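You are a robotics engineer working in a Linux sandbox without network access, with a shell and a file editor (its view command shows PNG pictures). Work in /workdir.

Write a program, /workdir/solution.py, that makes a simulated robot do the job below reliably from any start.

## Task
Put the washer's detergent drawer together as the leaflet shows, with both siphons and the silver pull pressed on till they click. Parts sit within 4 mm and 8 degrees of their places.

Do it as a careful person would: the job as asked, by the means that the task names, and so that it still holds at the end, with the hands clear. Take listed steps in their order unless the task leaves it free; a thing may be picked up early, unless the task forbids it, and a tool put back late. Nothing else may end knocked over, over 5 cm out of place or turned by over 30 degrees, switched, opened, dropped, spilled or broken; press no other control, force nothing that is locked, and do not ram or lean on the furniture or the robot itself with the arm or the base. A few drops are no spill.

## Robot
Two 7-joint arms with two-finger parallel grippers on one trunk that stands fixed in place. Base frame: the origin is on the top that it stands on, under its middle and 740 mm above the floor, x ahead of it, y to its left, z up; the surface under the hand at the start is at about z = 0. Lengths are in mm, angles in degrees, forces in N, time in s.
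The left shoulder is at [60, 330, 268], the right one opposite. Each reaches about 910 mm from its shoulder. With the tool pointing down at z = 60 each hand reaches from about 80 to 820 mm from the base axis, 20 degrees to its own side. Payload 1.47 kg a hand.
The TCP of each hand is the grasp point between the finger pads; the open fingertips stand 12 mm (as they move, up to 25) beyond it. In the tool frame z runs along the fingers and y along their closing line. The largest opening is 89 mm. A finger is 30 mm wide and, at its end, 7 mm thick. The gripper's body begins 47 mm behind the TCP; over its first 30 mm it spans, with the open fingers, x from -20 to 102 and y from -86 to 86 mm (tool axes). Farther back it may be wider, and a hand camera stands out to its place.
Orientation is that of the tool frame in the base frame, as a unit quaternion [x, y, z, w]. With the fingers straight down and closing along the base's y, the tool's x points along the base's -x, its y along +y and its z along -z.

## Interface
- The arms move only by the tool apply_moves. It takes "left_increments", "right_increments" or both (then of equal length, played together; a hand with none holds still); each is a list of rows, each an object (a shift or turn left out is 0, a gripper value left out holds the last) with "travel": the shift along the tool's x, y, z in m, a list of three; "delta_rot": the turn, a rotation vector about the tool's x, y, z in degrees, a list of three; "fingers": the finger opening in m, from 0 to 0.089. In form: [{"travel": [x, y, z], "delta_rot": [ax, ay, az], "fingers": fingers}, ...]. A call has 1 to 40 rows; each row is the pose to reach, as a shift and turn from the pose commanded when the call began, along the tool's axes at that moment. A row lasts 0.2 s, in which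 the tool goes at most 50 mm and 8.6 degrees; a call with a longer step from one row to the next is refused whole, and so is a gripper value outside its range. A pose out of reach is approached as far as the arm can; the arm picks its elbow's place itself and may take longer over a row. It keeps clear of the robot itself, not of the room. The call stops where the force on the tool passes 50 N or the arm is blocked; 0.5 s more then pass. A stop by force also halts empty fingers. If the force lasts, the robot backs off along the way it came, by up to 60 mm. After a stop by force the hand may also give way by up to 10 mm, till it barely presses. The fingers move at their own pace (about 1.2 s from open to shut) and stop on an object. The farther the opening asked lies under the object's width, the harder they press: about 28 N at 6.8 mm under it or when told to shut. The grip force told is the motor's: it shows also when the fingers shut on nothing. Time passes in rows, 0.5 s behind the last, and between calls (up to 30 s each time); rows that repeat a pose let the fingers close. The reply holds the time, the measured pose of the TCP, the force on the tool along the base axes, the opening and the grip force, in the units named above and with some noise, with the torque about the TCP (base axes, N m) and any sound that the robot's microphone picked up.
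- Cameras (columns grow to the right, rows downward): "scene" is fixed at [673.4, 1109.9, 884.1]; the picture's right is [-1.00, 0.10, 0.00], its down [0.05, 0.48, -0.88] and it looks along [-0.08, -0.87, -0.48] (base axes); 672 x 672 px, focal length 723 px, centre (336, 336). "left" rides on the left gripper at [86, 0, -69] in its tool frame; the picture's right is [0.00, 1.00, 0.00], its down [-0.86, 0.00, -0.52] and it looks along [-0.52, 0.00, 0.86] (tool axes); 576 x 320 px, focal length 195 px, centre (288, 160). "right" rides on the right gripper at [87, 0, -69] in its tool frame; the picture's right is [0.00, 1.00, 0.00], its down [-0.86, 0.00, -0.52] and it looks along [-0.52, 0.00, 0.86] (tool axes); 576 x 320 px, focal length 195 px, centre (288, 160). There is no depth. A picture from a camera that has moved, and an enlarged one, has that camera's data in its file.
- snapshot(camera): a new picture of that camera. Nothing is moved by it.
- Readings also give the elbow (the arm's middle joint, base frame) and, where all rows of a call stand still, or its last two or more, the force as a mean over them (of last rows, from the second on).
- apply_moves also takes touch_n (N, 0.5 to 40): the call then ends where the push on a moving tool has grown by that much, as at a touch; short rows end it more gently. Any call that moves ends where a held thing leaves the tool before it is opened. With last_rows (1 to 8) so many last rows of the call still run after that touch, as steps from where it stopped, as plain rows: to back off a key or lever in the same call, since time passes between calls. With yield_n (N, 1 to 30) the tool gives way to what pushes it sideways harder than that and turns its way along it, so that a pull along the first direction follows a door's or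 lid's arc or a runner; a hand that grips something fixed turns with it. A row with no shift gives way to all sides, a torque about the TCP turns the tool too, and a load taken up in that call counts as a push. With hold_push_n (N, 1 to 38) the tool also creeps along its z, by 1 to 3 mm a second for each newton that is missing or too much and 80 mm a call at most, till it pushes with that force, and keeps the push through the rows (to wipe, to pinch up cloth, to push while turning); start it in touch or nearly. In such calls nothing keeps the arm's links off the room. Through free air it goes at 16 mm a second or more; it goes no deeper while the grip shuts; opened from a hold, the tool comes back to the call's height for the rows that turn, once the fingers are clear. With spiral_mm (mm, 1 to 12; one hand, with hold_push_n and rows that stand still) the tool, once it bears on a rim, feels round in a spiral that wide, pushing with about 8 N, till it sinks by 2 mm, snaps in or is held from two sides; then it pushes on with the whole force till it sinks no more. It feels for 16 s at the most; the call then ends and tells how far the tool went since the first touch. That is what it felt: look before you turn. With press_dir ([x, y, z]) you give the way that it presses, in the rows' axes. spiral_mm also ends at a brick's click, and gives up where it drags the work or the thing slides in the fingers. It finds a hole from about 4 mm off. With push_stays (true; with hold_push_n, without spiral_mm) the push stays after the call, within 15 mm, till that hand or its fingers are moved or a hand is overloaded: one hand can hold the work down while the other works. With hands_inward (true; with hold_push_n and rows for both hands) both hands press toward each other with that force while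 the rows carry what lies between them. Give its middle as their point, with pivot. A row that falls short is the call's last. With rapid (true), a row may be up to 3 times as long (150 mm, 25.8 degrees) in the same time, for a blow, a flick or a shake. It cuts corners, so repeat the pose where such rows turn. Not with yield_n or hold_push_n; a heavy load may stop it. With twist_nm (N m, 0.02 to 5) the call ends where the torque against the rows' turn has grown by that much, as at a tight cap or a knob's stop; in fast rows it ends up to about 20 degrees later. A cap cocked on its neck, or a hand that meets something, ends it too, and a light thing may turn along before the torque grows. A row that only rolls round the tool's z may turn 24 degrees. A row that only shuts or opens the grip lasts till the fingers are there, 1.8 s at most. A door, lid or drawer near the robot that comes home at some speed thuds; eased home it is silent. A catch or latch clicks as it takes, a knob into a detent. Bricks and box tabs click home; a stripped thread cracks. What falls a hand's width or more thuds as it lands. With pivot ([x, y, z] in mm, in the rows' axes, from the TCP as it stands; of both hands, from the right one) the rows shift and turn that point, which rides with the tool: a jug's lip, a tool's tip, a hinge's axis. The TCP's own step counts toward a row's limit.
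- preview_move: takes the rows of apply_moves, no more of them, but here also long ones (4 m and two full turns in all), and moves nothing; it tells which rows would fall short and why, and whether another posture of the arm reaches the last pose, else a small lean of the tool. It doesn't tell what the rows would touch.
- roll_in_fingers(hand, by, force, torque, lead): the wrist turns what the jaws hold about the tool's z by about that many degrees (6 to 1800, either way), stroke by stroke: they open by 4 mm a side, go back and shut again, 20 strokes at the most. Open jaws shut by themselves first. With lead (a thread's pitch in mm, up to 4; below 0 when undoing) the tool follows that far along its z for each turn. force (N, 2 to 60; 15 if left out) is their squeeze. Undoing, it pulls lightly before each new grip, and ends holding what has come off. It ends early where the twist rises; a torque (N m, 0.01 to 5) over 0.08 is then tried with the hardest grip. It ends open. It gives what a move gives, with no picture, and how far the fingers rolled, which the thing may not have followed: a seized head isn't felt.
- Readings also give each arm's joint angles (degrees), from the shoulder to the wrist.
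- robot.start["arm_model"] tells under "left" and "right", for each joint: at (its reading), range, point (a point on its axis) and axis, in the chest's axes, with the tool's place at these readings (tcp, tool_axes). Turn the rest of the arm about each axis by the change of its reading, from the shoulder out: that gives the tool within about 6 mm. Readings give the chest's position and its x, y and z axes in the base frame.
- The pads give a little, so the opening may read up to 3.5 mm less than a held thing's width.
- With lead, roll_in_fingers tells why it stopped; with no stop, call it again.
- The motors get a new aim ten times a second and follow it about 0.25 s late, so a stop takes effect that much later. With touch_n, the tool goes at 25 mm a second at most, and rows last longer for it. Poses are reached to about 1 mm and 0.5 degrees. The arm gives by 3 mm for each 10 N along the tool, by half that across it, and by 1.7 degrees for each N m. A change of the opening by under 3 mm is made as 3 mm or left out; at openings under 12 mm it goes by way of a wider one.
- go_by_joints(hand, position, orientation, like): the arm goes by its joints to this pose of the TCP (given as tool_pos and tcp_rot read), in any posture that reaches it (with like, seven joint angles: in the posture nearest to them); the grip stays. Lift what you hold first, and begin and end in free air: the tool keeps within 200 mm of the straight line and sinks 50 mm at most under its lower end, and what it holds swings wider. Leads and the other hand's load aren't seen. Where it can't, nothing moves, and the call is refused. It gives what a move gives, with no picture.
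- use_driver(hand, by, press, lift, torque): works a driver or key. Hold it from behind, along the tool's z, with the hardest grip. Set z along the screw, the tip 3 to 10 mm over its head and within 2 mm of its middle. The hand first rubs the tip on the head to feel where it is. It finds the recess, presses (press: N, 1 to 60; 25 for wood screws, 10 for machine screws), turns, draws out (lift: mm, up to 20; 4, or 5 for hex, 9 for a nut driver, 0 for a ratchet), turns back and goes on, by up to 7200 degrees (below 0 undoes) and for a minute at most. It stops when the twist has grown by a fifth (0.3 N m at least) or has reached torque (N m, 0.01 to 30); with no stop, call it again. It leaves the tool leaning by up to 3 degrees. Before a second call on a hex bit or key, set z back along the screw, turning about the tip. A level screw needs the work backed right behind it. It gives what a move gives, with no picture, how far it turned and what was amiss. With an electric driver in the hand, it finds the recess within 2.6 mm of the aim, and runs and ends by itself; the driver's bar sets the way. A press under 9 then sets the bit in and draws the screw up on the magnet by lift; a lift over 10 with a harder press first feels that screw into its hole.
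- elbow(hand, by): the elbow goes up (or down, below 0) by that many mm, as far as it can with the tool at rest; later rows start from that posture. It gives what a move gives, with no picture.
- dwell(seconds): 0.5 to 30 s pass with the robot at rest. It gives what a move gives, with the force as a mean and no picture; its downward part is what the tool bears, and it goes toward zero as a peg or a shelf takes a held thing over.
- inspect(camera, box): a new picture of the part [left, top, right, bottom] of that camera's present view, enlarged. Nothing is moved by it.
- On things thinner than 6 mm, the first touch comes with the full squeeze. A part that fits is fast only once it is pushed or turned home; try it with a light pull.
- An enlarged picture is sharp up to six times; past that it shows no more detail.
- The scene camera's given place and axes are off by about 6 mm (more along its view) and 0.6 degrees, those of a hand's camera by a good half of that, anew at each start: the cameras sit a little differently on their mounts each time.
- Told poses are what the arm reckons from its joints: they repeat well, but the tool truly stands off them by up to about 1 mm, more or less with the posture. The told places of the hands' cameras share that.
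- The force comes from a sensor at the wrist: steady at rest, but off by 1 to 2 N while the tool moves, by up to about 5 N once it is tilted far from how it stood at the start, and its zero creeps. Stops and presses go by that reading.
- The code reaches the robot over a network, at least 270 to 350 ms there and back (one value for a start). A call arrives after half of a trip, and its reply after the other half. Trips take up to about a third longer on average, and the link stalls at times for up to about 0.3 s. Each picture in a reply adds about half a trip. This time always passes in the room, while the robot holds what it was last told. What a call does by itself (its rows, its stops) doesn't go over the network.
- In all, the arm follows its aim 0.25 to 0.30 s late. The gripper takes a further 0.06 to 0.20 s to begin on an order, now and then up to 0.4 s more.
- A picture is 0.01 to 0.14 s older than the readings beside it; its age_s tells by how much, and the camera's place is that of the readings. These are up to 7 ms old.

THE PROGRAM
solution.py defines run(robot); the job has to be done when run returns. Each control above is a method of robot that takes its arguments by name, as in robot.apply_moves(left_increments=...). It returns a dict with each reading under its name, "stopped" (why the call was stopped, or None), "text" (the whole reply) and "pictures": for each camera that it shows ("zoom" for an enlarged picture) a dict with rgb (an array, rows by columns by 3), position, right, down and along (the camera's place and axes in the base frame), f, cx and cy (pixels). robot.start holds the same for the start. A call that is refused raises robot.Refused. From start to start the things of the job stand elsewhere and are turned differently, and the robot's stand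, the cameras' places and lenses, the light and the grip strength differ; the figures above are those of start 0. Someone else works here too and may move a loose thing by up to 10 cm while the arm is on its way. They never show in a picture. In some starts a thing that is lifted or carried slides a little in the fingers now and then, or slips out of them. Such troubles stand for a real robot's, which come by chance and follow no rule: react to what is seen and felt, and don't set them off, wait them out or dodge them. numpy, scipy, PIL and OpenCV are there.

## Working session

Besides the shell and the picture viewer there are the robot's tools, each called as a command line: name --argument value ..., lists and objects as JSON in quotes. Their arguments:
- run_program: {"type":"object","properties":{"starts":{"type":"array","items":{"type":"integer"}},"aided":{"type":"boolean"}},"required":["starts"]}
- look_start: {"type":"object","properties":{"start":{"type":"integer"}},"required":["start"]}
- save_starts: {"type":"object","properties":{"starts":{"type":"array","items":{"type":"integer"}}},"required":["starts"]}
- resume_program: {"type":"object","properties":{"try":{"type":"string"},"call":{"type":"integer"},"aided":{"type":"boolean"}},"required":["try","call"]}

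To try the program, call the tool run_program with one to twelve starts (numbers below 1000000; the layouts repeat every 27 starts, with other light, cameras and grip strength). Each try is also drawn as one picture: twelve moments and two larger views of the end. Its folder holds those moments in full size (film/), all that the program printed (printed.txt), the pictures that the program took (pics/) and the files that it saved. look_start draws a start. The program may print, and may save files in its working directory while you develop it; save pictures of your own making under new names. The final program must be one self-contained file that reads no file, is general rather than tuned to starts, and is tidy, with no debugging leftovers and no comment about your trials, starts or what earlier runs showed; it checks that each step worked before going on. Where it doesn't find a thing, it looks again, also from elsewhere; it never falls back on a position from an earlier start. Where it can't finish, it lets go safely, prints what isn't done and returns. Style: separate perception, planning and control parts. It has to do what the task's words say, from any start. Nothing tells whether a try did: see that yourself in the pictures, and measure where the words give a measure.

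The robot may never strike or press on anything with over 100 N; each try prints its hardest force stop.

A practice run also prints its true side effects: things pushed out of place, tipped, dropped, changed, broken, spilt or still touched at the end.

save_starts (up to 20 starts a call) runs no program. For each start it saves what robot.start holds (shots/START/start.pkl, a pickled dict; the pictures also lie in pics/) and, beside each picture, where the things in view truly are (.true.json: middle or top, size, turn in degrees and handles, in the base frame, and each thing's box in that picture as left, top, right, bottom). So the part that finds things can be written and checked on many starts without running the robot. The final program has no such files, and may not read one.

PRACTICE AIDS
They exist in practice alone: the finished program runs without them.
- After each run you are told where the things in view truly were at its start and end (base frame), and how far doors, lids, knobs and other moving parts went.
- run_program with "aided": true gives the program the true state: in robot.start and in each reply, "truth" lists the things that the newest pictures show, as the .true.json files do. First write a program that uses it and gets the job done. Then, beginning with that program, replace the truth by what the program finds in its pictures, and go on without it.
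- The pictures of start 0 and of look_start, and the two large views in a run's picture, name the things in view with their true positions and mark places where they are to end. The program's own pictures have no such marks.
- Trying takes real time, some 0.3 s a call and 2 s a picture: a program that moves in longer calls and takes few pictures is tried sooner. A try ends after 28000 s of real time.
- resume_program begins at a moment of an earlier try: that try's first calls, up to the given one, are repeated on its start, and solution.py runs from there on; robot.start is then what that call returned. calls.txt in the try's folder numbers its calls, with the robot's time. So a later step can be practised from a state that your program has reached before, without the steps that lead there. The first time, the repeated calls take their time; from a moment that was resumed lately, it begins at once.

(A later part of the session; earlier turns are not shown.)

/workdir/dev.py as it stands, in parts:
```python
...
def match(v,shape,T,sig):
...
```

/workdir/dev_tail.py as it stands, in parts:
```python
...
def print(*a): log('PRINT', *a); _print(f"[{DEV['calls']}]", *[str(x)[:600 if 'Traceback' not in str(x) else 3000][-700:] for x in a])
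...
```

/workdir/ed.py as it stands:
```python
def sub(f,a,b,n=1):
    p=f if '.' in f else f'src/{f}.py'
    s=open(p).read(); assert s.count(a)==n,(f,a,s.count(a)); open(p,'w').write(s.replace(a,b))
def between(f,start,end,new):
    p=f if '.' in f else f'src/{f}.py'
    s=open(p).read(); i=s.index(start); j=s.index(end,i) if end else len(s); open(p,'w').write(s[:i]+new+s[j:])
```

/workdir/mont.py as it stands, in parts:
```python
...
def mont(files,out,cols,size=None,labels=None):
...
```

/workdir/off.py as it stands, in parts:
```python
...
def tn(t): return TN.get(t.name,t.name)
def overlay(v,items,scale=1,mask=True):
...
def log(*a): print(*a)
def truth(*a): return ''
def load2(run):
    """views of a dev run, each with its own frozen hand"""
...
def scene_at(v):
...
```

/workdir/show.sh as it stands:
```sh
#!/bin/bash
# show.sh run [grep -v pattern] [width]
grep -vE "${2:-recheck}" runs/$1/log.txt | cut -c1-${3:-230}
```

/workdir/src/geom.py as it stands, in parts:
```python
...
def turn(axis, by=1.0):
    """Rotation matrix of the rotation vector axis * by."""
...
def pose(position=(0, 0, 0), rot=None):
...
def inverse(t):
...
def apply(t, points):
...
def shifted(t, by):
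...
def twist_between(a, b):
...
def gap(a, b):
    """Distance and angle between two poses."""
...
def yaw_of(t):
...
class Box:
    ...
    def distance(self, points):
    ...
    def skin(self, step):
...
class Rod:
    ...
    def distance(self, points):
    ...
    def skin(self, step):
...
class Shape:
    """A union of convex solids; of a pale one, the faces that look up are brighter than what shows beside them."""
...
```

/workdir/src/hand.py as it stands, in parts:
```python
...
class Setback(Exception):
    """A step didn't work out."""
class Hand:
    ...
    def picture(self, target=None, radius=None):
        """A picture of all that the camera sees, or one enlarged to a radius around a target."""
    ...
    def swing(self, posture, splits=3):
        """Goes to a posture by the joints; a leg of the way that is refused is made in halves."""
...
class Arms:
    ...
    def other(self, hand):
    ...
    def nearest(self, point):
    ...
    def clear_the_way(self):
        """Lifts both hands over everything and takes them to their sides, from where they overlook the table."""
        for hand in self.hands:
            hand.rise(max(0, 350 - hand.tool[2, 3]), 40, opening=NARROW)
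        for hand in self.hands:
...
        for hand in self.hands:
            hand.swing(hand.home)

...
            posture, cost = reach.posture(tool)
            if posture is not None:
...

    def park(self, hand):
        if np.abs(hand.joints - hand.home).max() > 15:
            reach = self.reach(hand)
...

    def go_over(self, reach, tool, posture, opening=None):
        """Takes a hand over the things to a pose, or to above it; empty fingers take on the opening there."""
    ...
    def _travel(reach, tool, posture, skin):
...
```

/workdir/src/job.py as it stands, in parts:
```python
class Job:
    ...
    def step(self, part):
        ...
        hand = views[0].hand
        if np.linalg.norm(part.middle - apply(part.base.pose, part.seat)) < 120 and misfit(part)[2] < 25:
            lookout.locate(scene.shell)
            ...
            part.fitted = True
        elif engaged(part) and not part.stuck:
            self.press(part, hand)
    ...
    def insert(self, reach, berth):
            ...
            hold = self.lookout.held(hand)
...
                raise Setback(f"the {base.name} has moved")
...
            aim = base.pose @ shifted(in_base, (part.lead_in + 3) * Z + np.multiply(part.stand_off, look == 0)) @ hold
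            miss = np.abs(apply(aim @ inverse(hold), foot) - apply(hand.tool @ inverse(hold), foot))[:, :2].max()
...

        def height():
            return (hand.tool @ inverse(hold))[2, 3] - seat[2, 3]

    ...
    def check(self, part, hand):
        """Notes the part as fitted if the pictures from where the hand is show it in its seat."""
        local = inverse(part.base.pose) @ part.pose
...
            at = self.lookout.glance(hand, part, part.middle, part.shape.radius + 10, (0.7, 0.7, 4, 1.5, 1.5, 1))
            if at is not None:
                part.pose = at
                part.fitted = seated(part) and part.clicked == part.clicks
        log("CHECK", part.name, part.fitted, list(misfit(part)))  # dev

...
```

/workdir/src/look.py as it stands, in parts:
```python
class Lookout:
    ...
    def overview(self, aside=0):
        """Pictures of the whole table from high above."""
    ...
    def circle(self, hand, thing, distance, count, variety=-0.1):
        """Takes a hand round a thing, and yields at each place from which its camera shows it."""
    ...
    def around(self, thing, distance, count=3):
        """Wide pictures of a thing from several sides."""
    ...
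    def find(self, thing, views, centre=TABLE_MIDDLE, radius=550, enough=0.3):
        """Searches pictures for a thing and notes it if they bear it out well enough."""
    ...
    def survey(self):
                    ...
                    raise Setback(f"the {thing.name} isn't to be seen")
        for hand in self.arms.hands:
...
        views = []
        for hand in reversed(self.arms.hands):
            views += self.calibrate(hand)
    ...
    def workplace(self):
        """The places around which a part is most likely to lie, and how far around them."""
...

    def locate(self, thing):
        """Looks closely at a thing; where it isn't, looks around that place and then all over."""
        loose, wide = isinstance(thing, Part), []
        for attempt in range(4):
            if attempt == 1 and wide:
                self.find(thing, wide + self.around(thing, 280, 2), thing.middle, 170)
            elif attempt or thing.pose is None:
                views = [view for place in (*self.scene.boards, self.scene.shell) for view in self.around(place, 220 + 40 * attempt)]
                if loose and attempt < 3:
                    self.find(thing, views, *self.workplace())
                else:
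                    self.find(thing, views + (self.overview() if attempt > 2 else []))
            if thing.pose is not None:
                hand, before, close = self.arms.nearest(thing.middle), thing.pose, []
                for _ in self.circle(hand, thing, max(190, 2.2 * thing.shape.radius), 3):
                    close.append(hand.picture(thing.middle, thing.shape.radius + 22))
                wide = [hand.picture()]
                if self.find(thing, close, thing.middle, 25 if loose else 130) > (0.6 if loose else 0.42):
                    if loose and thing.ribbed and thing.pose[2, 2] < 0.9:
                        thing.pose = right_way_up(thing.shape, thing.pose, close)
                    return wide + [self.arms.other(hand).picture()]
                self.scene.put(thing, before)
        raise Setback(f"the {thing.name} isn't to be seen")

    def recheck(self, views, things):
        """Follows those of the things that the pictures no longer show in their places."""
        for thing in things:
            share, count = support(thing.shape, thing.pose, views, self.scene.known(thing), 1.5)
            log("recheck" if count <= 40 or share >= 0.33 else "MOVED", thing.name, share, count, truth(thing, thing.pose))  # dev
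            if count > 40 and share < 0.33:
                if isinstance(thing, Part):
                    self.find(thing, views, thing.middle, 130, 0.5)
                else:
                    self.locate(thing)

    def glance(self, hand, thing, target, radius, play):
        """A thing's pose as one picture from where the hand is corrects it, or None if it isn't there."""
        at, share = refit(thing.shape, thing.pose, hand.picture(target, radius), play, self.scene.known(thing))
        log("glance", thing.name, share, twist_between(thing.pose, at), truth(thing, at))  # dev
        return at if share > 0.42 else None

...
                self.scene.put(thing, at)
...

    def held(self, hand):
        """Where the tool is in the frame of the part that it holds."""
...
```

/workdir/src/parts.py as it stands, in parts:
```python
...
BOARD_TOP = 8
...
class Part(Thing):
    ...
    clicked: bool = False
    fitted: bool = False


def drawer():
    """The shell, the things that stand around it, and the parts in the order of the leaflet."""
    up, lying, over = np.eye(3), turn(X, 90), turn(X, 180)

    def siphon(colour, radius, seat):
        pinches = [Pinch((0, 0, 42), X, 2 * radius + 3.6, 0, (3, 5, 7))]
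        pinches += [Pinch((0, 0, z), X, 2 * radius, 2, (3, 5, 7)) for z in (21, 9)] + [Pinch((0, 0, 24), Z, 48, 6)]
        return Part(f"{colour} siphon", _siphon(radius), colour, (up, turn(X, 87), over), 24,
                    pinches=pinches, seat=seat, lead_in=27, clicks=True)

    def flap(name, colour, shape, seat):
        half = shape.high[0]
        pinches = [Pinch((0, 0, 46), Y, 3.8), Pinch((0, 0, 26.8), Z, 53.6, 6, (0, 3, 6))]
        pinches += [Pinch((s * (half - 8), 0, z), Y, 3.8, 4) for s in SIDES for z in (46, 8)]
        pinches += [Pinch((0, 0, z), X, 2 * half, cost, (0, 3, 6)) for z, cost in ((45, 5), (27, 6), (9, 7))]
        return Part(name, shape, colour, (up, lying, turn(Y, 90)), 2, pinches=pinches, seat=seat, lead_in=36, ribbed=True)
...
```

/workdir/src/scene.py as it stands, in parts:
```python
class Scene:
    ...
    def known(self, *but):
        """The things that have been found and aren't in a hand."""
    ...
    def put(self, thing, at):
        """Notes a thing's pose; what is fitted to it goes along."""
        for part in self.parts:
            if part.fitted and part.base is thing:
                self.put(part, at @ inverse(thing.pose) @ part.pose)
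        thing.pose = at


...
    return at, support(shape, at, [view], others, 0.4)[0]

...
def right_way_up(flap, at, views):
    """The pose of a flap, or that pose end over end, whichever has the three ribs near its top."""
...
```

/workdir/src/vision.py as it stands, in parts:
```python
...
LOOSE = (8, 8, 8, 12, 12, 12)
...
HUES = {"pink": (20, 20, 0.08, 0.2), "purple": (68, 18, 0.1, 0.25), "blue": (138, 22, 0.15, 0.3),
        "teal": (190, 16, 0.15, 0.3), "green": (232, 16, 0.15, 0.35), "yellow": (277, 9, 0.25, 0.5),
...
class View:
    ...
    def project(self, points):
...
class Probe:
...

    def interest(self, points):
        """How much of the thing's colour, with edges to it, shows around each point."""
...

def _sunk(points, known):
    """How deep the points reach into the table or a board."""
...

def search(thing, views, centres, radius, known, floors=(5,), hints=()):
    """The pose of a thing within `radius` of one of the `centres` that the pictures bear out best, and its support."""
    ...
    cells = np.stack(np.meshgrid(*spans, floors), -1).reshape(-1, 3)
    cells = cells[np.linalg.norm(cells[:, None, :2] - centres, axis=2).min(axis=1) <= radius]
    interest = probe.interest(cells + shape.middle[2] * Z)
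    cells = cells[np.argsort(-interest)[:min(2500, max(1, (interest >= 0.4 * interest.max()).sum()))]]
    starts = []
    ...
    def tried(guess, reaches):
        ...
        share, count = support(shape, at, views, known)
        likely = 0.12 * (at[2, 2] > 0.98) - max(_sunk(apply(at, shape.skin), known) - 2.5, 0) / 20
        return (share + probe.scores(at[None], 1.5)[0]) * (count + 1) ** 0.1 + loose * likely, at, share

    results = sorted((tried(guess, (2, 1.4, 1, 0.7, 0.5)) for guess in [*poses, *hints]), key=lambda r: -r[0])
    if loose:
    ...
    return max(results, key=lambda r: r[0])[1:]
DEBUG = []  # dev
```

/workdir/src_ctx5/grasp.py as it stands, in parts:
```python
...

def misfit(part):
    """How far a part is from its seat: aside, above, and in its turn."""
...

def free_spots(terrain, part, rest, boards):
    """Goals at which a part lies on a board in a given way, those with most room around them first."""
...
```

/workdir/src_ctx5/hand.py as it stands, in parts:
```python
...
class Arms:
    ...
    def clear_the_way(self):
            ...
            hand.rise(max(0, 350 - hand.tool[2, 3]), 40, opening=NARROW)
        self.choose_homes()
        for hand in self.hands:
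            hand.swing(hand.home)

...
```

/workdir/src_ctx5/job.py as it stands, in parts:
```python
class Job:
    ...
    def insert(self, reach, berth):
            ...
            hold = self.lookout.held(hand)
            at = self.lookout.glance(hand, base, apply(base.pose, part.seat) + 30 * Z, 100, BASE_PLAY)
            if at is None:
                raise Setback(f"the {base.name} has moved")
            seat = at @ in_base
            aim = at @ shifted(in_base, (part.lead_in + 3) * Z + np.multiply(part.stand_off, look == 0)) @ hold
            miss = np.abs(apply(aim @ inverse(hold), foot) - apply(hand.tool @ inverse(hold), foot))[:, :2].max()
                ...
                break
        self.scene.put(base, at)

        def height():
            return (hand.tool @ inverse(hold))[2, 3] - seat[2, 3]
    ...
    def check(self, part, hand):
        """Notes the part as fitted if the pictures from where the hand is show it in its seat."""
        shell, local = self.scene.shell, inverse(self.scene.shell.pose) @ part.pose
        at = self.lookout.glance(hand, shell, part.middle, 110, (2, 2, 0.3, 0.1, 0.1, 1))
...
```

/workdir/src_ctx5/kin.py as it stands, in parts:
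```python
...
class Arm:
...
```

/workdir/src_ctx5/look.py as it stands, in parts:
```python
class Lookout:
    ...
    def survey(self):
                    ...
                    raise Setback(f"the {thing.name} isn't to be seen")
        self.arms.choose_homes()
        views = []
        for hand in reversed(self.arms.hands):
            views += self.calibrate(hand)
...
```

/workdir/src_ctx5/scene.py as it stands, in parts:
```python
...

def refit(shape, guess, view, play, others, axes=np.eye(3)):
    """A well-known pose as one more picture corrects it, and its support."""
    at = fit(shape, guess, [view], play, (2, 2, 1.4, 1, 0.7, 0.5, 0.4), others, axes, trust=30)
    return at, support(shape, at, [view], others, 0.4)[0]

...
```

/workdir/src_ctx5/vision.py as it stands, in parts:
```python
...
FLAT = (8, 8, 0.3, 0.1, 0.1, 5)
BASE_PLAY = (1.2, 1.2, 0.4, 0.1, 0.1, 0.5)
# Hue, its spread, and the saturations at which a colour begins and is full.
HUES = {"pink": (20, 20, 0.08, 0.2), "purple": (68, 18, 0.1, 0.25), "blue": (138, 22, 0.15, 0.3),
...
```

```bash
cd /workdir
cat > e4.py <<'EOF'
exec(open('ed.py').read())
sub('scene','''def refit(shape, guess, view, play, others, axes=np.eye(3)):
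    """A well-known pose as one more picture corrects it, and its support."""
    at = fit(shape, guess, [view], play, (2, 2, 1.4, 1, 0.7, 0.5, 0.4), others, axes, trust=30)
''','''def refit(shape, guess, view, play, others, axes=np.eye(3), reach=2):
    """A pose that is known to within `reach` as one more picture corrects it, and its support."""
    reaches = [r for r in (6, 6, 4, 3, 2, 2, 1.4, 1, 0.7, 0.5, 0.4) if r <= reach]
    at = fit(shape, guess, [view], play, reaches, others, axes, trust=30)
''')
sub('vision','''BASE_PLAY = (1.2, 1.2, 0.4, 0.1, 0.1, 0.5)
''','')
sub('look','''    def held(self, hand):''','''    def follow(self, hand, base, target):
        """Corrects the pose of the shell, and of a base that is fitted to it, by one picture; tells if they are there."""
        shell, view = self.scene.shell, hand.picture(target, 105)
        steps = (shell, (3, 3, 0.4, 0.1, 0.1, 0.7), 6), (base, (1, 1, 0.4, 0.1, 0.1, 0.5), 2)
        for thing, play, reach in steps[:1 + (base is not shell)]:
            at, share = refit(thing.shape, thing.pose, view, play, self.scene.known(thing), reach=reach)
            log("follow", thing.name, share, twist_between(thing.pose, at), truth(thing, at))  # dev
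            if share > 0.4:
                self.scene.put(thing, at)
        return share > 0.4

    def held(self, hand):''')
sub('job','''            at = self.lookout.glance(hand, base, apply(base.pose, part.seat) + 30 * Z, 100, BASE_PLAY)
            if at is None:
                raise Setback(f"the {base.name} has moved")
            seat = at @ in_base
            aim = at @ shifted(''','''            if not self.lookout.follow(hand, base, apply(base.pose, part.seat) + 30 * Z):
                raise Setback(f"the {base.name} has moved")
            seat = base.pose @ in_base
            aim = base.pose @ shifted(''')
sub('job','''        self.scene.put(base, at)

        def height''','''
        def height''')
between('job','''        shell, local = self.scene.shell, inverse''','''        log("CHECK"''','''        local = inverse(part.base.pose) @ part.pose
        if self.lookout.follow(hand, part.base, part.middle):
            part.pose = part.base.pose @ local
            at = self.lookout.glance(hand, part, part.middle, part.shape.radius + 10, (0.7, 0.7, 4, 1.5, 1.5, 1))
            if at is not None:
                part.pose = at
                part.fitted = seated(part) and part.clicked == part.clicks
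''')
between('hand','''        self.choose_homes()
        for hand in self.hands:
            hand.swing(hand.home)''','''    def go_over(''','''        for hand in self.hands:
            self.choose_home(hand)
        for hand in self.hands:
            hand.swing(hand.home)

    def choose_home(self, hand):
        """Finds where to park a hand: as far out as its shoulder is free to turn."""
        reach, side, options = self.reach(hand), np.sign(hand.arm.shoulder[1]), []
        for y in range(480, 200, -40):
            tool = pose((320, side * y, 360), tool_down(-side * 115))
            posture, cost = reach.posture(tool)
            if posture is not None:
                options.append((cost - y / 120 + 20 * (not reach.route(tool, posture, hand.skin())), posture))
        hand.home = min(options, key=lambda option: option[0], default=(0, hand.home))[1]

    def park(self, hand):
        if np.abs(hand.joints - hand.home).max() > 15:
            reach = self.reach(hand)
            if not reach.route(hand.arm.forward(hand.home)[0], hand.home, hand.skin()):
                self.choose_home(hand)
            self._travel(reach, hand.arm.forward(hand.home)[0], hand.home, hand.skin())

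''')
sub('look','''        self.arms.choose_homes()
        views = []
''','''        for hand in self.arms.hands:
            self.arms.choose_home(hand)
        views = []
''')
EOF
python e4.py; cat > t32.py <<'EOF'
exec(open('off.py').read())
for run,idx,sets in (('018_start20',5,([170,171,172],)),('018_start19',9,([269,270,271],[256,257,258]))):
    V=load2(run)
    for ids in sets:
        W=[V[i] for i in ids]; sc=scene_at(W[0]); p=sc.parts[idx]; O=sc.known(p); seat=p.base.pose@pose(p.seat)
        at=fit(p.shape,seat,W,LOOSE,(2,1.4,1,.7,.5),O); p.pose=at
        print(run,[v.hand.name for v in W],support(p.shape,at,W,O),[round(support(p.shape,at,[v],O)[0],2) for v in W],misfit(p))
        for h in ([],[seat]):
            a,s=search(p,W,p.middle,25,O,(4,40),h); p.pose=a; print('  ',s,misfit(p),[round(r[0],2) for r in DEBUG[:5]]); p.pose=at
        if ids is sets[0]: ims=(ims if idx==9 else [])+[overlay(v,[(p.shape,at)],mask=False) for v in W]
mont(ims,'pics/m.png',3,560,list(range(6)))
EOF
export OMP_NUM_THREADS=1 OPENBLAS_NUM_THREADS=1; python t32.py
```

```text
018_start20 ['right', 'right', 'right'] (np.float64(0.6721000221382513), np.float64(305.0)) [np.float64(0.71), np.float64(0.71), np.float64(0.54)] (np.float64(0.4514632113769291), np.float64(-0.4148901271938499), np.float64(1.2609428445202915))
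   0.5519110872295675 (np.float64(30.67503304681593), np.float64(42.08350270544217), np.float64(93.5129461554742)) [np.float64(1.81), np.float64(1.71), np.float64(1.67), np.float64(1.66), np.float64(1.65)]
   0.5519110872295675 (np.float64(30.67503304681593), np.float64(42.08350270544217), np.float64(93.5129461554742)) [np.float64(1.81), np.float64(1.71), np.float64(1.67), np.float64(1.66), np.float64(1.65)]
018_start19 ['left', 'left', 'left'] (np.float64(0.624096632728086), np.float64(406.0)) [np.float64(0.35), np.float64(0.75), np.float64(0.74)] (np.float64(0.6487961981135804), np.float64(-2.687163833451649), np.float64(3.0705219154961862))
   0.5763448841292297 (np.float64(2.849249960040299), np.float64(-5.639025823262116), np.float64(12.218305103056231)) [np.float64(1.51), np.float64(1.47), np.float64(1.47), np.float64(1.45), np.float64(1.39)]
   0.624096632728086 (np.float64(0.6487961981135804), np.float64(-2.687163833451649), np.float64(3.0705219154961862)) [np.float64(1.56), np.float64(1.55), np.float64(1.47), np.float64(1.45), np.float64(1.38)]
018_start19 ['left', 'left', 'left'] (np.float64(0.5633902327991847), np.float64(388.0)) [np.float64(0.32), np.float64(0.63), np.float64(0.7)] (np.float64(1.4954176856178567), np.float64(-1.5210734007397164), np.float64(11.368181305587848))
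   0.6059760839605954 (np.float64(6.126477473022085), np.float64(4.326126486734999), np.float64(5.789469750330124)) [np.float64(1.68), np.float64(1.67), np.float64(1.67), np.float64(1.53), np.float64(1.51)]
   0.6059760839605954 (np.float64(6.126477473022085), np.float64(4.326126486734999), np.float64(5.789469750330124)) [np.float64(1.68), np.float64(1.67), np.float64(1.67), np.float64(1.53), np.float64(1.51)]
```

View /workdir/pics/m.png

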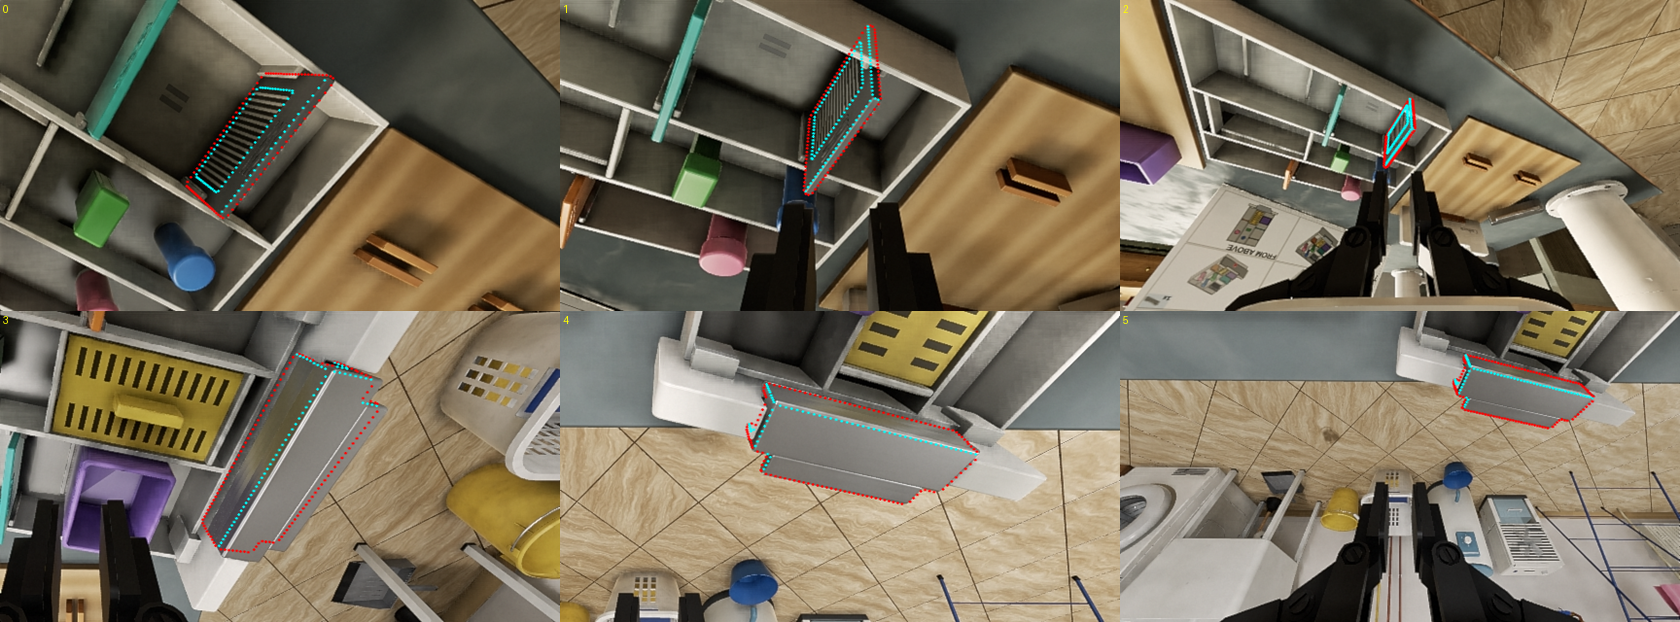

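```bash
cd /workdir && cat > e5.py <<'EOF'
exec(open('ed.py').read())
between('grasp','def misfit(part):','def free_spots(','')
sub('parts','''    fitted: bool = False

''','''    fitted: bool = False

    def misfit(self, at=None):
        """How far it is, or would be at a pose, from its seat: aside, above, and in its turn."""
        local = inverse(self.base.pose) @ (self.pose if at is None else at)
        x, y, z = apply(local, self.shape.middle) - self.shape.middle - self.seat
        spins = [0, 180][:self.twins] if self.twins < 3 else [yaw_of(local)]
        return np.hypot(x, y), z, min(gap(local, pose(rot=turn(Z, spin)))[1] for spin in spins)

    def seated(self):
        aside, above, by = self.misfit()
        return aside < 2.5 and abs(above) < 2.8 and by < 5

    def engaged(self, at=None):
        aside, above, by = self.misfit(at)
        return aside < 4 and -4 < above < max(self.lead_in - 2, 6) and by < 10

''')
import re
s=open('src/job.py').read()
s=s.replace('misfit(part)','part.misfit()').replace('seated(part)','part.seated()').replace('engaged(part)','part.engaged()')
open('src/job.py','w').write(s)
sub('vision','''    def interest(self, points):''','''    def tint(self, at):
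        """How much of the thing's colour shows where the upper half of it would be."""
        points = apply(at, self.body[:3].T)
        points = points[points[:, 2] >= np.median(points[:, 2])]
        sums = sum(_sample(layers, view.project(points)[None])[0, view.shows(points), 2:].sum(axis=0)
                   for view, layers in zip(self.views, self.layers))
        return sums[0] / (sums[1] + 1)

    def interest(self, points):''')
sub('vision','''        return (share + probe.scores(at[None], 1.5)[0]) * (count + 1) ** 0.1 + loose * likely, at, share

''','''        likely += 0.35 * (carried and thing.engaged(at))  # its seat hides much of it
        DEBUG2[share] = probe.tint(at)  # dev
        return (share + probe.scores(at[None], 1.5)[0]) * (count + 1) ** 0.1 + loose * likely, at, share

    if carried := loose and bool(thing.tried):
        hints = [*hints, *(thing.base.pose @ pose(thing.seat + k * thing.lead_in / 4 * Z) for k in range(3))]
''')
sub('vision','''DEBUG = []  # dev''','''DEBUG = []  # dev
DEBUG2 = {}  # dev''')
EOF
python e5.py; cat > t33.py <<'EOF'
exec(open('off.py').read())
import re
def log(*a): pass
def looks(run):
    for l in open(f'runs/{run}/log.txt'):
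        if m:=re.match(r'\[\d+ v(\d+) \d+s\] find ([a-z ]+) 25 ([\d.]+)',l): yield int(m[1]),m[2],float(m[3])
for run in sys.argv[1].split(','):
    V=load2(run); out=[]
    for i,name,s0 in looks(run):
        W=V[i-3:i]; sc=scene_at(V[i]); p=next(p for p in sc.parts if p.name==name)
        if p.pose is None or (len(sys.argv)>2 and sys.argv[2] not in name): continue
        p.tried=[1]; at,s=search(p,W,p.middle,25,sc.known(p),(4,40),[p.pose]); tr=V[i].truth.get(tn(p))
        d=np.linalg.norm(apply(at,p.shape.middle)-tr['centre'])
        out.append(f"{name.split()[0][:4]} {s:.2f} t{DEBUG2[s]:.2f}"+(' SEAT' if p.engaged(at) else '')+(f' WRONG{d:.0f}' if d>5 else ''))
    print(run,' | '.join(out),flush=True)
EOF
export OMP_NUM_THREADS=1 OPENBLAS_NUM_THREADS=1; (timeout 560 python t33.py 018_start20,018_start9,017_start9 > /tmp/a.txt 2>&1 &) ; timeout 560 python t33.py 018_start6,018_start13,018_start17,018_start8,017_start0; sleep 20; cat /tmp/a.txt
```

```text
018_start6 fron 0.61 t0.58 | silv 0.67 t0.67 | pink 0.76 t0.95 | blue 0.75 t0.91 | rele 0.66 t0.84 | oran 0.74 t0.86 | teal 0.76 t0.97 | dark 0.77 t0.95 | slot 0.78 t0.80 | gel 0.82 t0.95 | fron 0.60 t0.57 | silv 0.41 t0.15 WRONG92 | silv 0.64 t0.60 | silv 0.69 t0.51 | silv 0.67 t0.56
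018_start13 pink 0.74 t0.97 | blue 0.72 t0.92 | blue 0.80 t0.95 SEAT | rele 0.65 t0.89 WRONG13 | rele 0.83 t0.97 | rele 0.74 t0.94 | oran 0.80 t0.69 | teal 0.84 t0.96 | dark 0.85 t0.94 | dark 0.73 t0.00 SEAT | slot 0.76 t0.80 | gel 0.85 t0.95 | fron 0.76 t0.71 | silv 0.18 t0.16 WRONG98 | silv 0.78 t0.66
018_start17 blue 0.79 t0.94 | pink 0.82 t0.96 | blue 0.79 t0.82 | rele 0.75 t0.91 | oran 0.79 t0.76 | teal 0.87 t0.95 | dark 0.85 t0.85 | slot 0.73 t0.76 | gel 0.79 t0.95 | fron 0.82 t0.78 | silv 0.82 t0.73 | silv 0.78 t0.52 | silv 0.73 t0.14 SEAT
018_start8 dark 0.65 t0.89 | silv 0.74 t0.74 | pink 0.77 t0.94 | blue 0.78 t0.92 | rele 0.82 t0.97 | rele 0.81 t0.97 | oran 0.73 t0.78 | teal 0.83 t0.91 | dark 0.84 t0.91 | slot 0.75 t0.91 | gel 0.75 t0.97 | fron 0.71 t0.68 | silv 0.76 t0.65 | slot 0.81 t0.82 SEAT
017_start0 pink 0.81 t0.91 | blue 0.82 t0.86 | blue 0.74 t0.92 | rele 0.73 t0.94 | oran 0.81 t0.77 | teal 0.80 t0.97 | dark 0.80 t0.87 | slot 0.83 t0.63 | slot 0.35 t0.39 WRONG25 | slot 0.81 t0.89 | gel 0.76 t0.96 | fron 0.79 t0.71 | silv 0.74 t0.78
018_start20 slot 0.83 t0.81 | pink 0.85 t0.88 | pink 0.81 t0.98 SEAT | blue 0.85 t0.89 | blue 0.81 t0.83 | blue 0.83 t0.82 | blue 0.83 t0.85 | blue 0.82 t0.85 | blue 0.85 t0.79 | blue 0.79 t0.84 | rele 0.84 t0.90 | oran 0.78 t0.81 | teal 0.81 t0.90 | dark 0.80 t0.90 | dark 0.79 t0.00 SEAT | dark 0.56 t0.71 WRONG133 | dark 0.39 t0.70 WRONG229 | dark 0.51 t0.78 WRONG240 | dark 0.47 t0.79 WRONG240 | dark 0.49 t0.78 WRONG232 | dark 0.72 t0.92 WRONG439 | dark 0.43 t0.89 WRONG684 | dark 0.42 t0.85 WRONG685 | dark 0.56 t0.05 WRONG802 | dark 0.41 t0.44 WRONG824 | dark 0.30 t0.93 WRONG802 | dark 0.55 t0.82 WRONG825 | dark 0.45 t0.67 WRONG795 | dark 0.59 t0.35 WRONG785 | dark 0.51 t0.25 WRONG787 | dark 0.54 t0.22 WRONG817 | dark 0.41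 t0.91 WRONG808 | dark 0.55 t0.61 WRONG831 | dark 0.64 t0.75 WRONG809 | dark 0.59 t0.67 WRONG821 | dark 0.68 t0.69 WRONG822 | dark 0.71 t0.73 WRONG802 | dark 0.71 t0.73 WRONG817 | dark 0.67 t0.73 WRONG817 | dark 0.70 t0.65 WRONG818
018_start9 slot 0.77 t0.83 | pink 0.71 t0.86 | pink 0.70 t0.97 | blue 0.64 t0.92 | rele 0.79 t0.97 | oran 0.71 t0.70 | oran 0.76 t0.53 | teal 0.89 t0.97 | dark 0.82 t0.90 | slot 0.71 t0.84 | gel 0.73 t0.97 | fron 0.77 t0.77 | silv 0.39 t0.28 WRONG113 | silv 0.67 t0.79
```

```bash
cd /workdir && ./show.sh 018_start20 | grep -E "find dark" | cut -c1-150 | sed -n 9,40p; ./show.sh 018_start13 | grep -E "release catch" | cut -c1-150; python v1.py 018_start20 210,229,235,236,290,291 sieve
```

```text
[581 v210 1109s] find dark sieve 25 0.51 [1.96 1.90 1.89 1.83] |T d=[218.7 97.7 4.3] tilt 9/0 dyaw -0.8
[588 v214 1116s] find dark sieve 25 0.47 [1.88 1.79 1.78 1.77] |T d=[218.4 100.5 3.9] tilt 9/0 dyaw -0.8
[592 v216 1122s] find dark sieve 170 0.56 [1.86 1.84 1.84 1.83] |T d=[218.4 78.3 2.8] tilt 9/0 dyaw -1.2
[599 v220 1132s] find dark sieve 25 0.49 [1.91 1.90 1.90 1.90] |T d=[219.7 74.2 3.8] tilt 11/0 dyaw -0.7
[618 v229 1166s] find dark sieve 280 0.42 [1.37 1.37 1.37 1.37] |T d=[-446.1 46.2 20.2] tilt 67/0 dyaw 71.9
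[619 v230 1166s] find dark sieve 25 0 [1.37 1.37 1.37 1.37] 
[653 v245 1232s] find dark sieve 550 0.37 [1.17 1.16 1.14 1.13] |T d=[-399.6 545.5 -22.7] tilt 73/0 dyaw -79.9
[664 v248 1269s] find dark sieve 25 0.43 [1.53 1.45 1.44 1.42] |T d=[-387.8 563.1 3.6] tilt 95/0 dyaw 26.5
[673 v251 1291s] find dark sieve 25 0.44 [1.54 1.54 1.53 1.53] |T d=[-385. 570.1 -1.1] tilt 92/0 dyaw 34.9
[682 v253 1316s] find dark sieve 170 0.51 [1.40 1.34 1.29 1.28] |T d=[-556.5 544.8 -1.1] tilt 6/0 dyaw 86.2
[689 v255 1333s] find dark sieve 25 0.70 [1.82 1.72 1.71 1.71] |T d=[-571.3 561. 14.9] tilt 127/0 dyaw 24.7
[697 v260 1359s] find dark sieve 25 0.41 [1.39 1.34 1.33 1.32] |T d=[-579.8 583. 51.4] tilt 11/0 dyaw -17.2
[705 v262 1378s] find dark sieve 170 0.50 [1.61 1.60 1.48 1.42] |T d=[-529.4 610.3 1.3] tilt 8/0 dyaw -2.2
[712 v266 1390s] find dark sieve 25 0.30 [1.25 1.24 1.23 1.13] |T d=[-526.7 604.6 -5.8] tilt 1/0 dyaw -0.7
[719 v268 1401s] find dark sieve 25 0.72 [1.92 1.92 1.92 1.84] |T d=[-548. 598.3 31.3] tilt 101/0 dyaw 50.5
[727 v273 1430s] find dark sieve 25 0.45 [1.60 1.59 1.59 1.58] |T d=[-539.5 583.3 0.6] tilt 87/0 dyaw -82.0
[729 v274 1434s] find dark sieve 170 0.62 [1.79 1.69 1.69 1.68] |T d=[-534.8 541.7 8.3] tilt 11/0 dyaw -3.8
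[736 v278 1444s] find dark sieve 25 0.59 [1.75 1.59 1.58 1.56] |T d=[-538.6 570.8 -2.1] tilt 16/0 dyaw -1.9
[747 v282 1459s] find dark sieve 25 0.51 [1.56 1.54 1.51 1.50] |T d=[-539.3 573.1 -0.2] tilt 91/0 dyaw -89.6
[751 v283 1470s] find dark sieve 170 0.62 [1.94 1.93 1.93 1.92] |T d=[-530.8 594.8 8.6] tilt 1/0 dyaw -2.0
[758 v287 1481s] find dark sieve 25 0.54 [1.66 1.54 1.51 1.49] |T d=[-539.2 613.4 3.2] tilt 90/0 dyaw 88.6
[771 v291 1509s] find dark sieve 25 0.41 [1.65 1.64 1.63 1.62] |T d=[-527.5 612.7 -1.1] tilt 5/0 dyaw -2.3
[773 v292 1513s] find dark sieve 170 0.55 [1.57 1.54 1.43 1.38] |T d=[-527.5 637.7 5.6] tilt 4/0 dyaw -1.9
[776 v294 1518s] find dark sieve 25 0.71 [2.01 2.01 1.98 1.98] |T d=[-528.9 625.3 -0.8] tilt 5/0 dyaw -2.0
[780 v297 1547s] find dark sieve 25 0.70 [2.01 2.01 1.99 1.97] |T d=[-528.9 623.4 -2.9] tilt 7/0 dyaw -2.0
[784 v300 1576s] find dark sieve 25 0.73 [2.00 1.98 1.97 1.97] |T d=[-528.9 621.9 -1.5] tilt 11/0 dyaw -2.0
[788 v303 1606s] find dark sieve 25 0.72 [2.16 2.12 2.03 1.99] |T d=[-528.7 621.8 -0.6] tilt 9/0 dyaw -2.0
[792 v306 1634s] find dark sieve 25 0.73 [2.02 2.01 2.00 2.00] |T d=[-529.1 620. 0.9] tilt 9/0 dyaw -1.9
[796 v309 1666s] find dark sieve 25 0.71 [2.01 2.01 1.99 1.99] |T d=[-529.1 620.8 -0.7] tilt 9/0 dyaw -1.9
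[800 v312 1698s] find dark sieve 25 0.74 [2.15 2.00 2.00 1.99] |T d=[-528.8 621.2 -0.9] tilt 11/0 dyaw -2.0
[804 v315 1728s] find dark sieve 25 0.70 [1.99 1.99 1.98 1.98] |T d=[-528.8 608.1 -4.5] tilt 3/0 dyaw -2.2
[56 v21 131s] find release catch 240 0.60 [2.00 2.00 2.00 2.00] |T d=[-0.2 0.7 1.9] tilt 88/87 dyaw 0.3
[76 v31 194s] MOVED release catch 0.24 67.00 |T d=[-0.2 0.7 1.9] tilt 88/87 dyaw 0.3
[76 v31 194s] find release catch 130 0.64 [1.59 1.59 1.59 1.59] |T d=[-24.5 -49.3 45.5] tilt 66/87 dyaw -73.1
[176 v59 379s] MOVED release catch 0.23 234.00 |T d=[-24.5 -49.3 45.5] tilt 66/87 dyaw -73.1
[176 v59 379s] find release catch 130 0.55 [1.55 1.54 1.53 1.53] |T d=[-23.7 52.5 54.2] tilt 168/87 dyaw 13.2
[184 v64 390s] CHECKPOINT release catch real 547s
[193 v68 407s] find release catch 25 0.65 [2.03 1.85 1.85 1.85] |T d=[-7. 11.2 0.8] tilt 94/87 dyaw 0.3
[198 v70 448s] glance release catch 0.60 [-0.03 0.5 0.24 -0.36 -0.22 -0.04] |T d=[-7.1 11.7 0.9] tilt 94/87 dyaw 0.2
[201 v70 455s] PRINT The release catch: the fingers missed it.
[211 v74 471s] find release catch 25 0.83 [2.71 2.71 2.71 2.71] |T d=[-1.2 0.3 -0.2] tilt 87/87 dyaw 0.1
[216 v76 483s] glance release catch 0.80 [ 0.35 0.53 0.71 0.57 0.33 -0.47] |T d=[-1. 0.7 0.2] tilt 88/87 dyaw -0.4
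[238 v82 524s] find release catch 25 0.74 [2.49 2.49 2.49 2.49] |T d=[-0.5 -0.6 0.6] tilt 1/0 dyaw -0.2
[243 v84 534s] glance release catch 0.84 [ 0.34 0.5 -0.34 -0.18 0.05 -0.16] |T d=[-0.2 0. 0.3] tilt 1/0 dyaw -0.4
[267 v91 576s] glance release catch 0.86 [ 0.4 -0.33 0.31 -0.26 -0.44 0.32] |T d=[ 0. -0.1 1.3] tilt 0/0 dyaw 0.5
[267 v91 576s] CHECK release catch True [0.31 0.31 0.60]
[563 v205 1066s] FINAL release catch True 0.70 [0.35 -0.47 1.12]
```

View /workdir/pics/m.png

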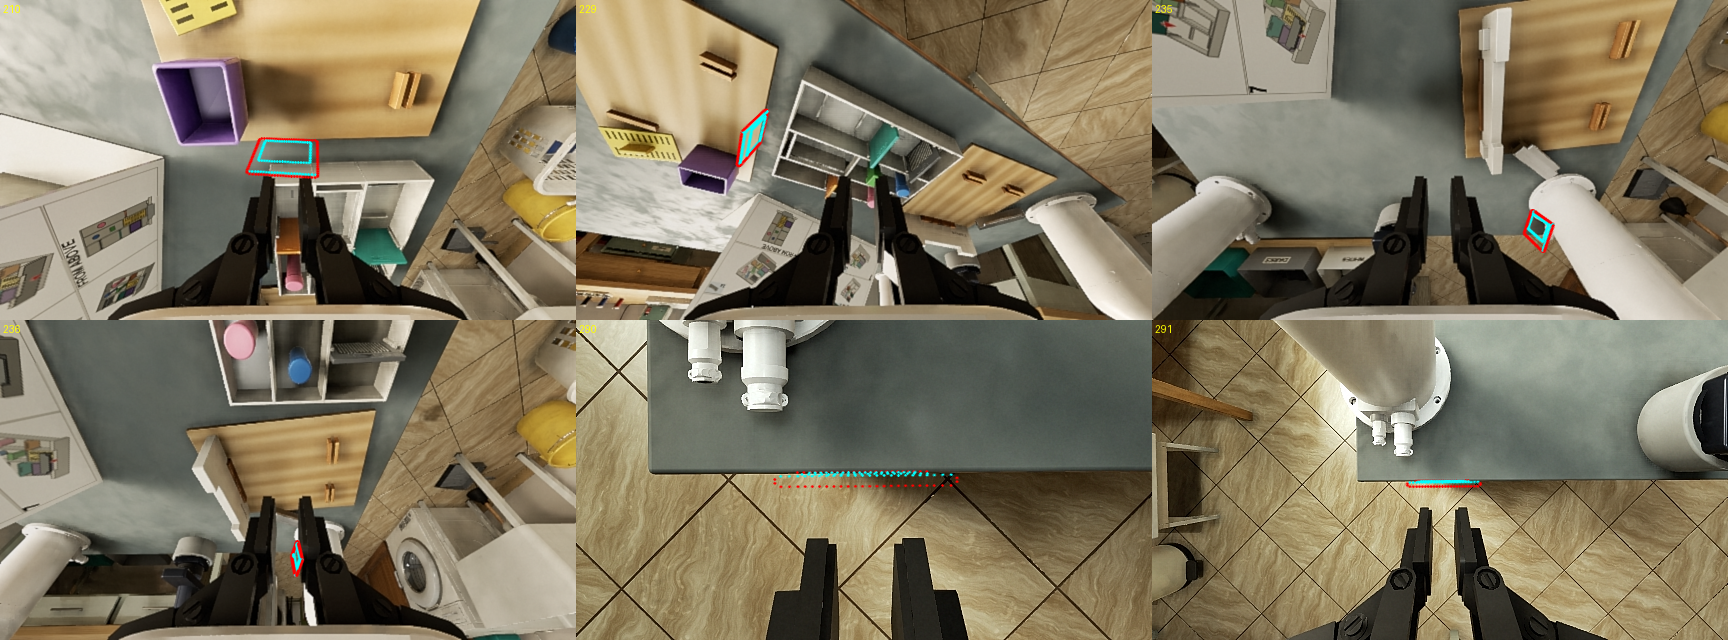

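```bash
cd /workdir && cat > e6.py <<'EOF'
exec(open('ed.py').read())
between('vision','def _sunk(points, known):','def search(','''def _off_support(points, known):
    """How deep the points reach into the table or a board, or how far they float from everything, beyond a small error."""
    floor = np.zeros(len(points))
    for board in (t for t in known if t.colour == "wood"):
        floor[(np.abs(apply(inverse(board.pose), points)[:, :2]) < board.shape.high[:2] - 4).all(axis=1)] = BOARD_TOP
    height = (points[:, 2] - floor).min()
    if height < 4:
        return max(-height - 2.5, 0)
    return max(min([height] + [t.shape.distance(apply(inverse(t.pose), points)).min() for t in known]) - 4, 0)


''')
sub('vision','''.min(axis=1) <= radius]
''','''.min(axis=1) <= radius]
    cells[:, 0] = np.maximum(cells[:, 0], 100)  # in front of the robot
''')
between('vision','''        likely = 0.12 * (at[2, 2] > 0.98)''','''    if carried :=''','''        rank = (share + probe.scores(at[None], 1.5)[0]) * (count + 1) ** 0.1
        if not loose:
            return rank, at, share
        # Most parts stand upright, and one that is in its seat shows less of itself.
        likely = 0.12 * (at[2, 2] > 0.98) + 0.35 * (carried and thing.engaged(at))
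        doubt = _off_support(apply(at, shape.skin), known) / 20 + (thing.colour in HUES) * max(0.4 - probe.tint(at), 0)
        return rank + likely - doubt, at, share - doubt

''')
sub('vision','''DEBUG2 = {}  # dev''','')
between('look','''    def locate(self, thing):''','''    def glance(''','''    def locate(self, thing):
        """Looks closely at a thing; where it isn't, looks around that place and then farther and farther."""
        scene, loose, last, wide = self.scene, isinstance(thing, Part), thing.pose, []
        for attempt in range(4):
            if attempt == 1 and wide:
                self.find(thing, wide + self.around(thing, 280, 2), thing.middle, 170)
            elif attempt or last is None:
                views = [view for place in (*scene.boards, scene.shell) for view in self.around(place, 220 + 40 * attempt)]
                if loose and attempt < 3:
                    self.find(thing, views, *self.workplace())
                else:
                    self.find(thing, views + (self.overview() if attempt > 2 else []))
            if thing.pose is not None:
                hand = self.arms.nearest(thing.middle)
                if self.examine(hand, thing, attempt):
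                    return [hand.picture(), self.arms.other(hand).picture()]
                scene.put(thing, last)
                wide = [hand.picture()]
        raise Setback(f"the {thing.name} isn't to be seen")

    def examine(self, hand, thing, failures):
        """Whether enlarged pictures from three sides show a thing near where it is thought to be."""
        close = [hand.picture(thing.middle, thing.shape.radius + 24)
                 for _ in self.circle(hand, thing, max(190, 2.2 * thing.shape.radius), 3)]
        if not isinstance(thing, Part):
            return self.find(thing, close, thing.middle, 130) > 0.42
        if self.find(thing, close, thing.middle, 38) < (0.6 if failures == 0 or thing.colour == "dark" else 0.52):
            return False
        if thing.ribbed and thing.pose[2, 2] < 0.9:
            thing.pose = right_way_up(thing.shape, thing.pose, close)
        return True

    def recheck(self, views, things):
        """Follows those of the things that the pictures no longer show in their places."""
        for thing in things:
            share, count = support(thing.shape, thing.pose, views, self.scene.known(thing), 1.5)
            log("recheck" if count <= 40 or share >= 0.33 else "MOVED", thing.name, share, count, truth(thing, thing.pose))  # dev
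            if count > 40 and share < 0.33:
                if isinstance(thing, Part):
                    self.find(thing, views, thing.middle, 130, 0.55)
                else:
                    self.locate(thing)

''')
sub('scene','''        """Notes a thing's pose; what is fitted to it goes along."""
        for part in self.parts:
            if part.fitted and part.base is thing:
                self.put(part, at @ inverse(thing.pose) @ part.pose)
''','''        """Notes a thing's pose; what is fitted to it goes along, and so does what lies on a board that was moved."""
        moved = thing in self.boards and thing.pose is not None and gap(thing.pose, at)[0] > 15
        for part in (part for part in self.known() if part in self.parts):
            local = moved and apply(inverse(thing.pose), part.middle)
            if (part.fitted and part.base is thing) or (moved and (np.abs(local) < thing.shape.high)[:2].all()):
                self.put(part, at @ inverse(thing.pose) @ part.pose)
''')
EOF
python e6.py; for r in runs/01[678]_*; do awk '/CHECKPOINT silver/{f=1} f&&/\] (in|CHECK|touch) /' $r/log.txt | head -3 | cut -c1-110 | tr '\n' '|'; echo; done | grep .
```

```text
[513 v185 925s] in 10.20 True [ 0.8 -0.2 2. ] [ 1.56 -0.36 -10.2 0.15 0.11 0.22]|[520 v186 938s] touch 7.45 [0.7 0. 1.8]|[526 v188 944s] CHECK silver pull True [1.24 1.15 1.04]|
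[641 v248 1133s] in 1.60 False [-1.9 -1.5 3.7] [-0.7 -0.47 -1.6 0.01 -0.02 0.22]|[648 v249 1147s] touch -2.41 [-0.7 -1. 3.6]|[654 v251 1153s] CHECK silver pull True [0.37 1.65 0.86]|
[552 v194 1100s] in 1.37 False [-0.2 0.1 2.4] [-0.31 -0.35 -1.37 -0.25 0.01 0.22]|[560 v195 1119s] touch 1.57 [-0.3 -0.8 0.4]|[566 v197 1125s] CHECK silver pull True [0.25 -1.43 1.62]|
[587 v225 1122s] in 2.35 True [0.5 1.6 0.6] [-0.05 -0.11 -2.35 -0.75 -0.05 -0.17]|[594 v226 1135s] touch 5.41 [-0.6 -0.2 0.7]|[600 v228 1142s] CHECK silver pull True [1.57 -1.56 0.80]|
[540 v198 1030s] in 2.04 True [-0.5 -0.4 1.3] [ 0.36 -0.04 -2.04 0.09 -0.02 0.06]|[547 v199 1043s] touch 0.45 [-0.5 -0.8 1.3]|[553 v201 1050s] CHECK silver pull True [0.86 2.38 1.36]|
[465 v163 898s] in 1.70 False [-0.6 -1. 2.6] [-0.42 -0.7 -1.7 0.05 -0.33 0.09]|[475 v164 917s] touch 3.61 [0.1 0. 2.1]|[481 v166 924s] CHECK silver pull True [0.22 0.34 0.95]|
[690 v251 1256s] in 11.98 True [-1.1 -0.6 1.2] [ -0.33 0.82 -11.98 0.35 -0.06 0.32]|[697 v252 1269s] touch 8.43 [-1.1 -1.1 1.2]|[712 v254 1290s] CHECK silver pull False [0.00 0.00 0.00]|
[563 v203 1033s] in 9.64 True [-0.6 -1. 0.8] [-2.27 -0.93 -9.64 -0.81 0.09 -0.07]|[570 v204 1047s] touch 2.27 [-0.4 -0.9 1.2]|[576 v206 1054s] CHECK silver pull True [0.35 -1.34 0.23]|
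[505 v174 953s] in 1.71 False [-0.6 -0.3 3.4] [ 0.04 -0.16 -1.71 -0.06 -0.28 0.02]|[512 v175 967s] touch -0.32 [ 0. -0.1 1.7]|[518 v177 973s] CHECK silver pull True [0.84 1.84 1.01]|
[533 v179 947s] in 1.93 True [0.2 0.1 1.3] [ 0.58 -0.68 -1.93 0.28 -0.31 0.02]|[540 v180 959s] touch 2.38 [0.5 0.2 1.1]|[546 v182 966s] CHECK silver pull True [0.31 1.67 0.47]|awk: fatal: cannot open file `runs/016_start1/log.txt' for reading: No such file or directory
awk: fatal: cannot open file `runs/016_start3/log.txt' for reading: No such file or directory
```

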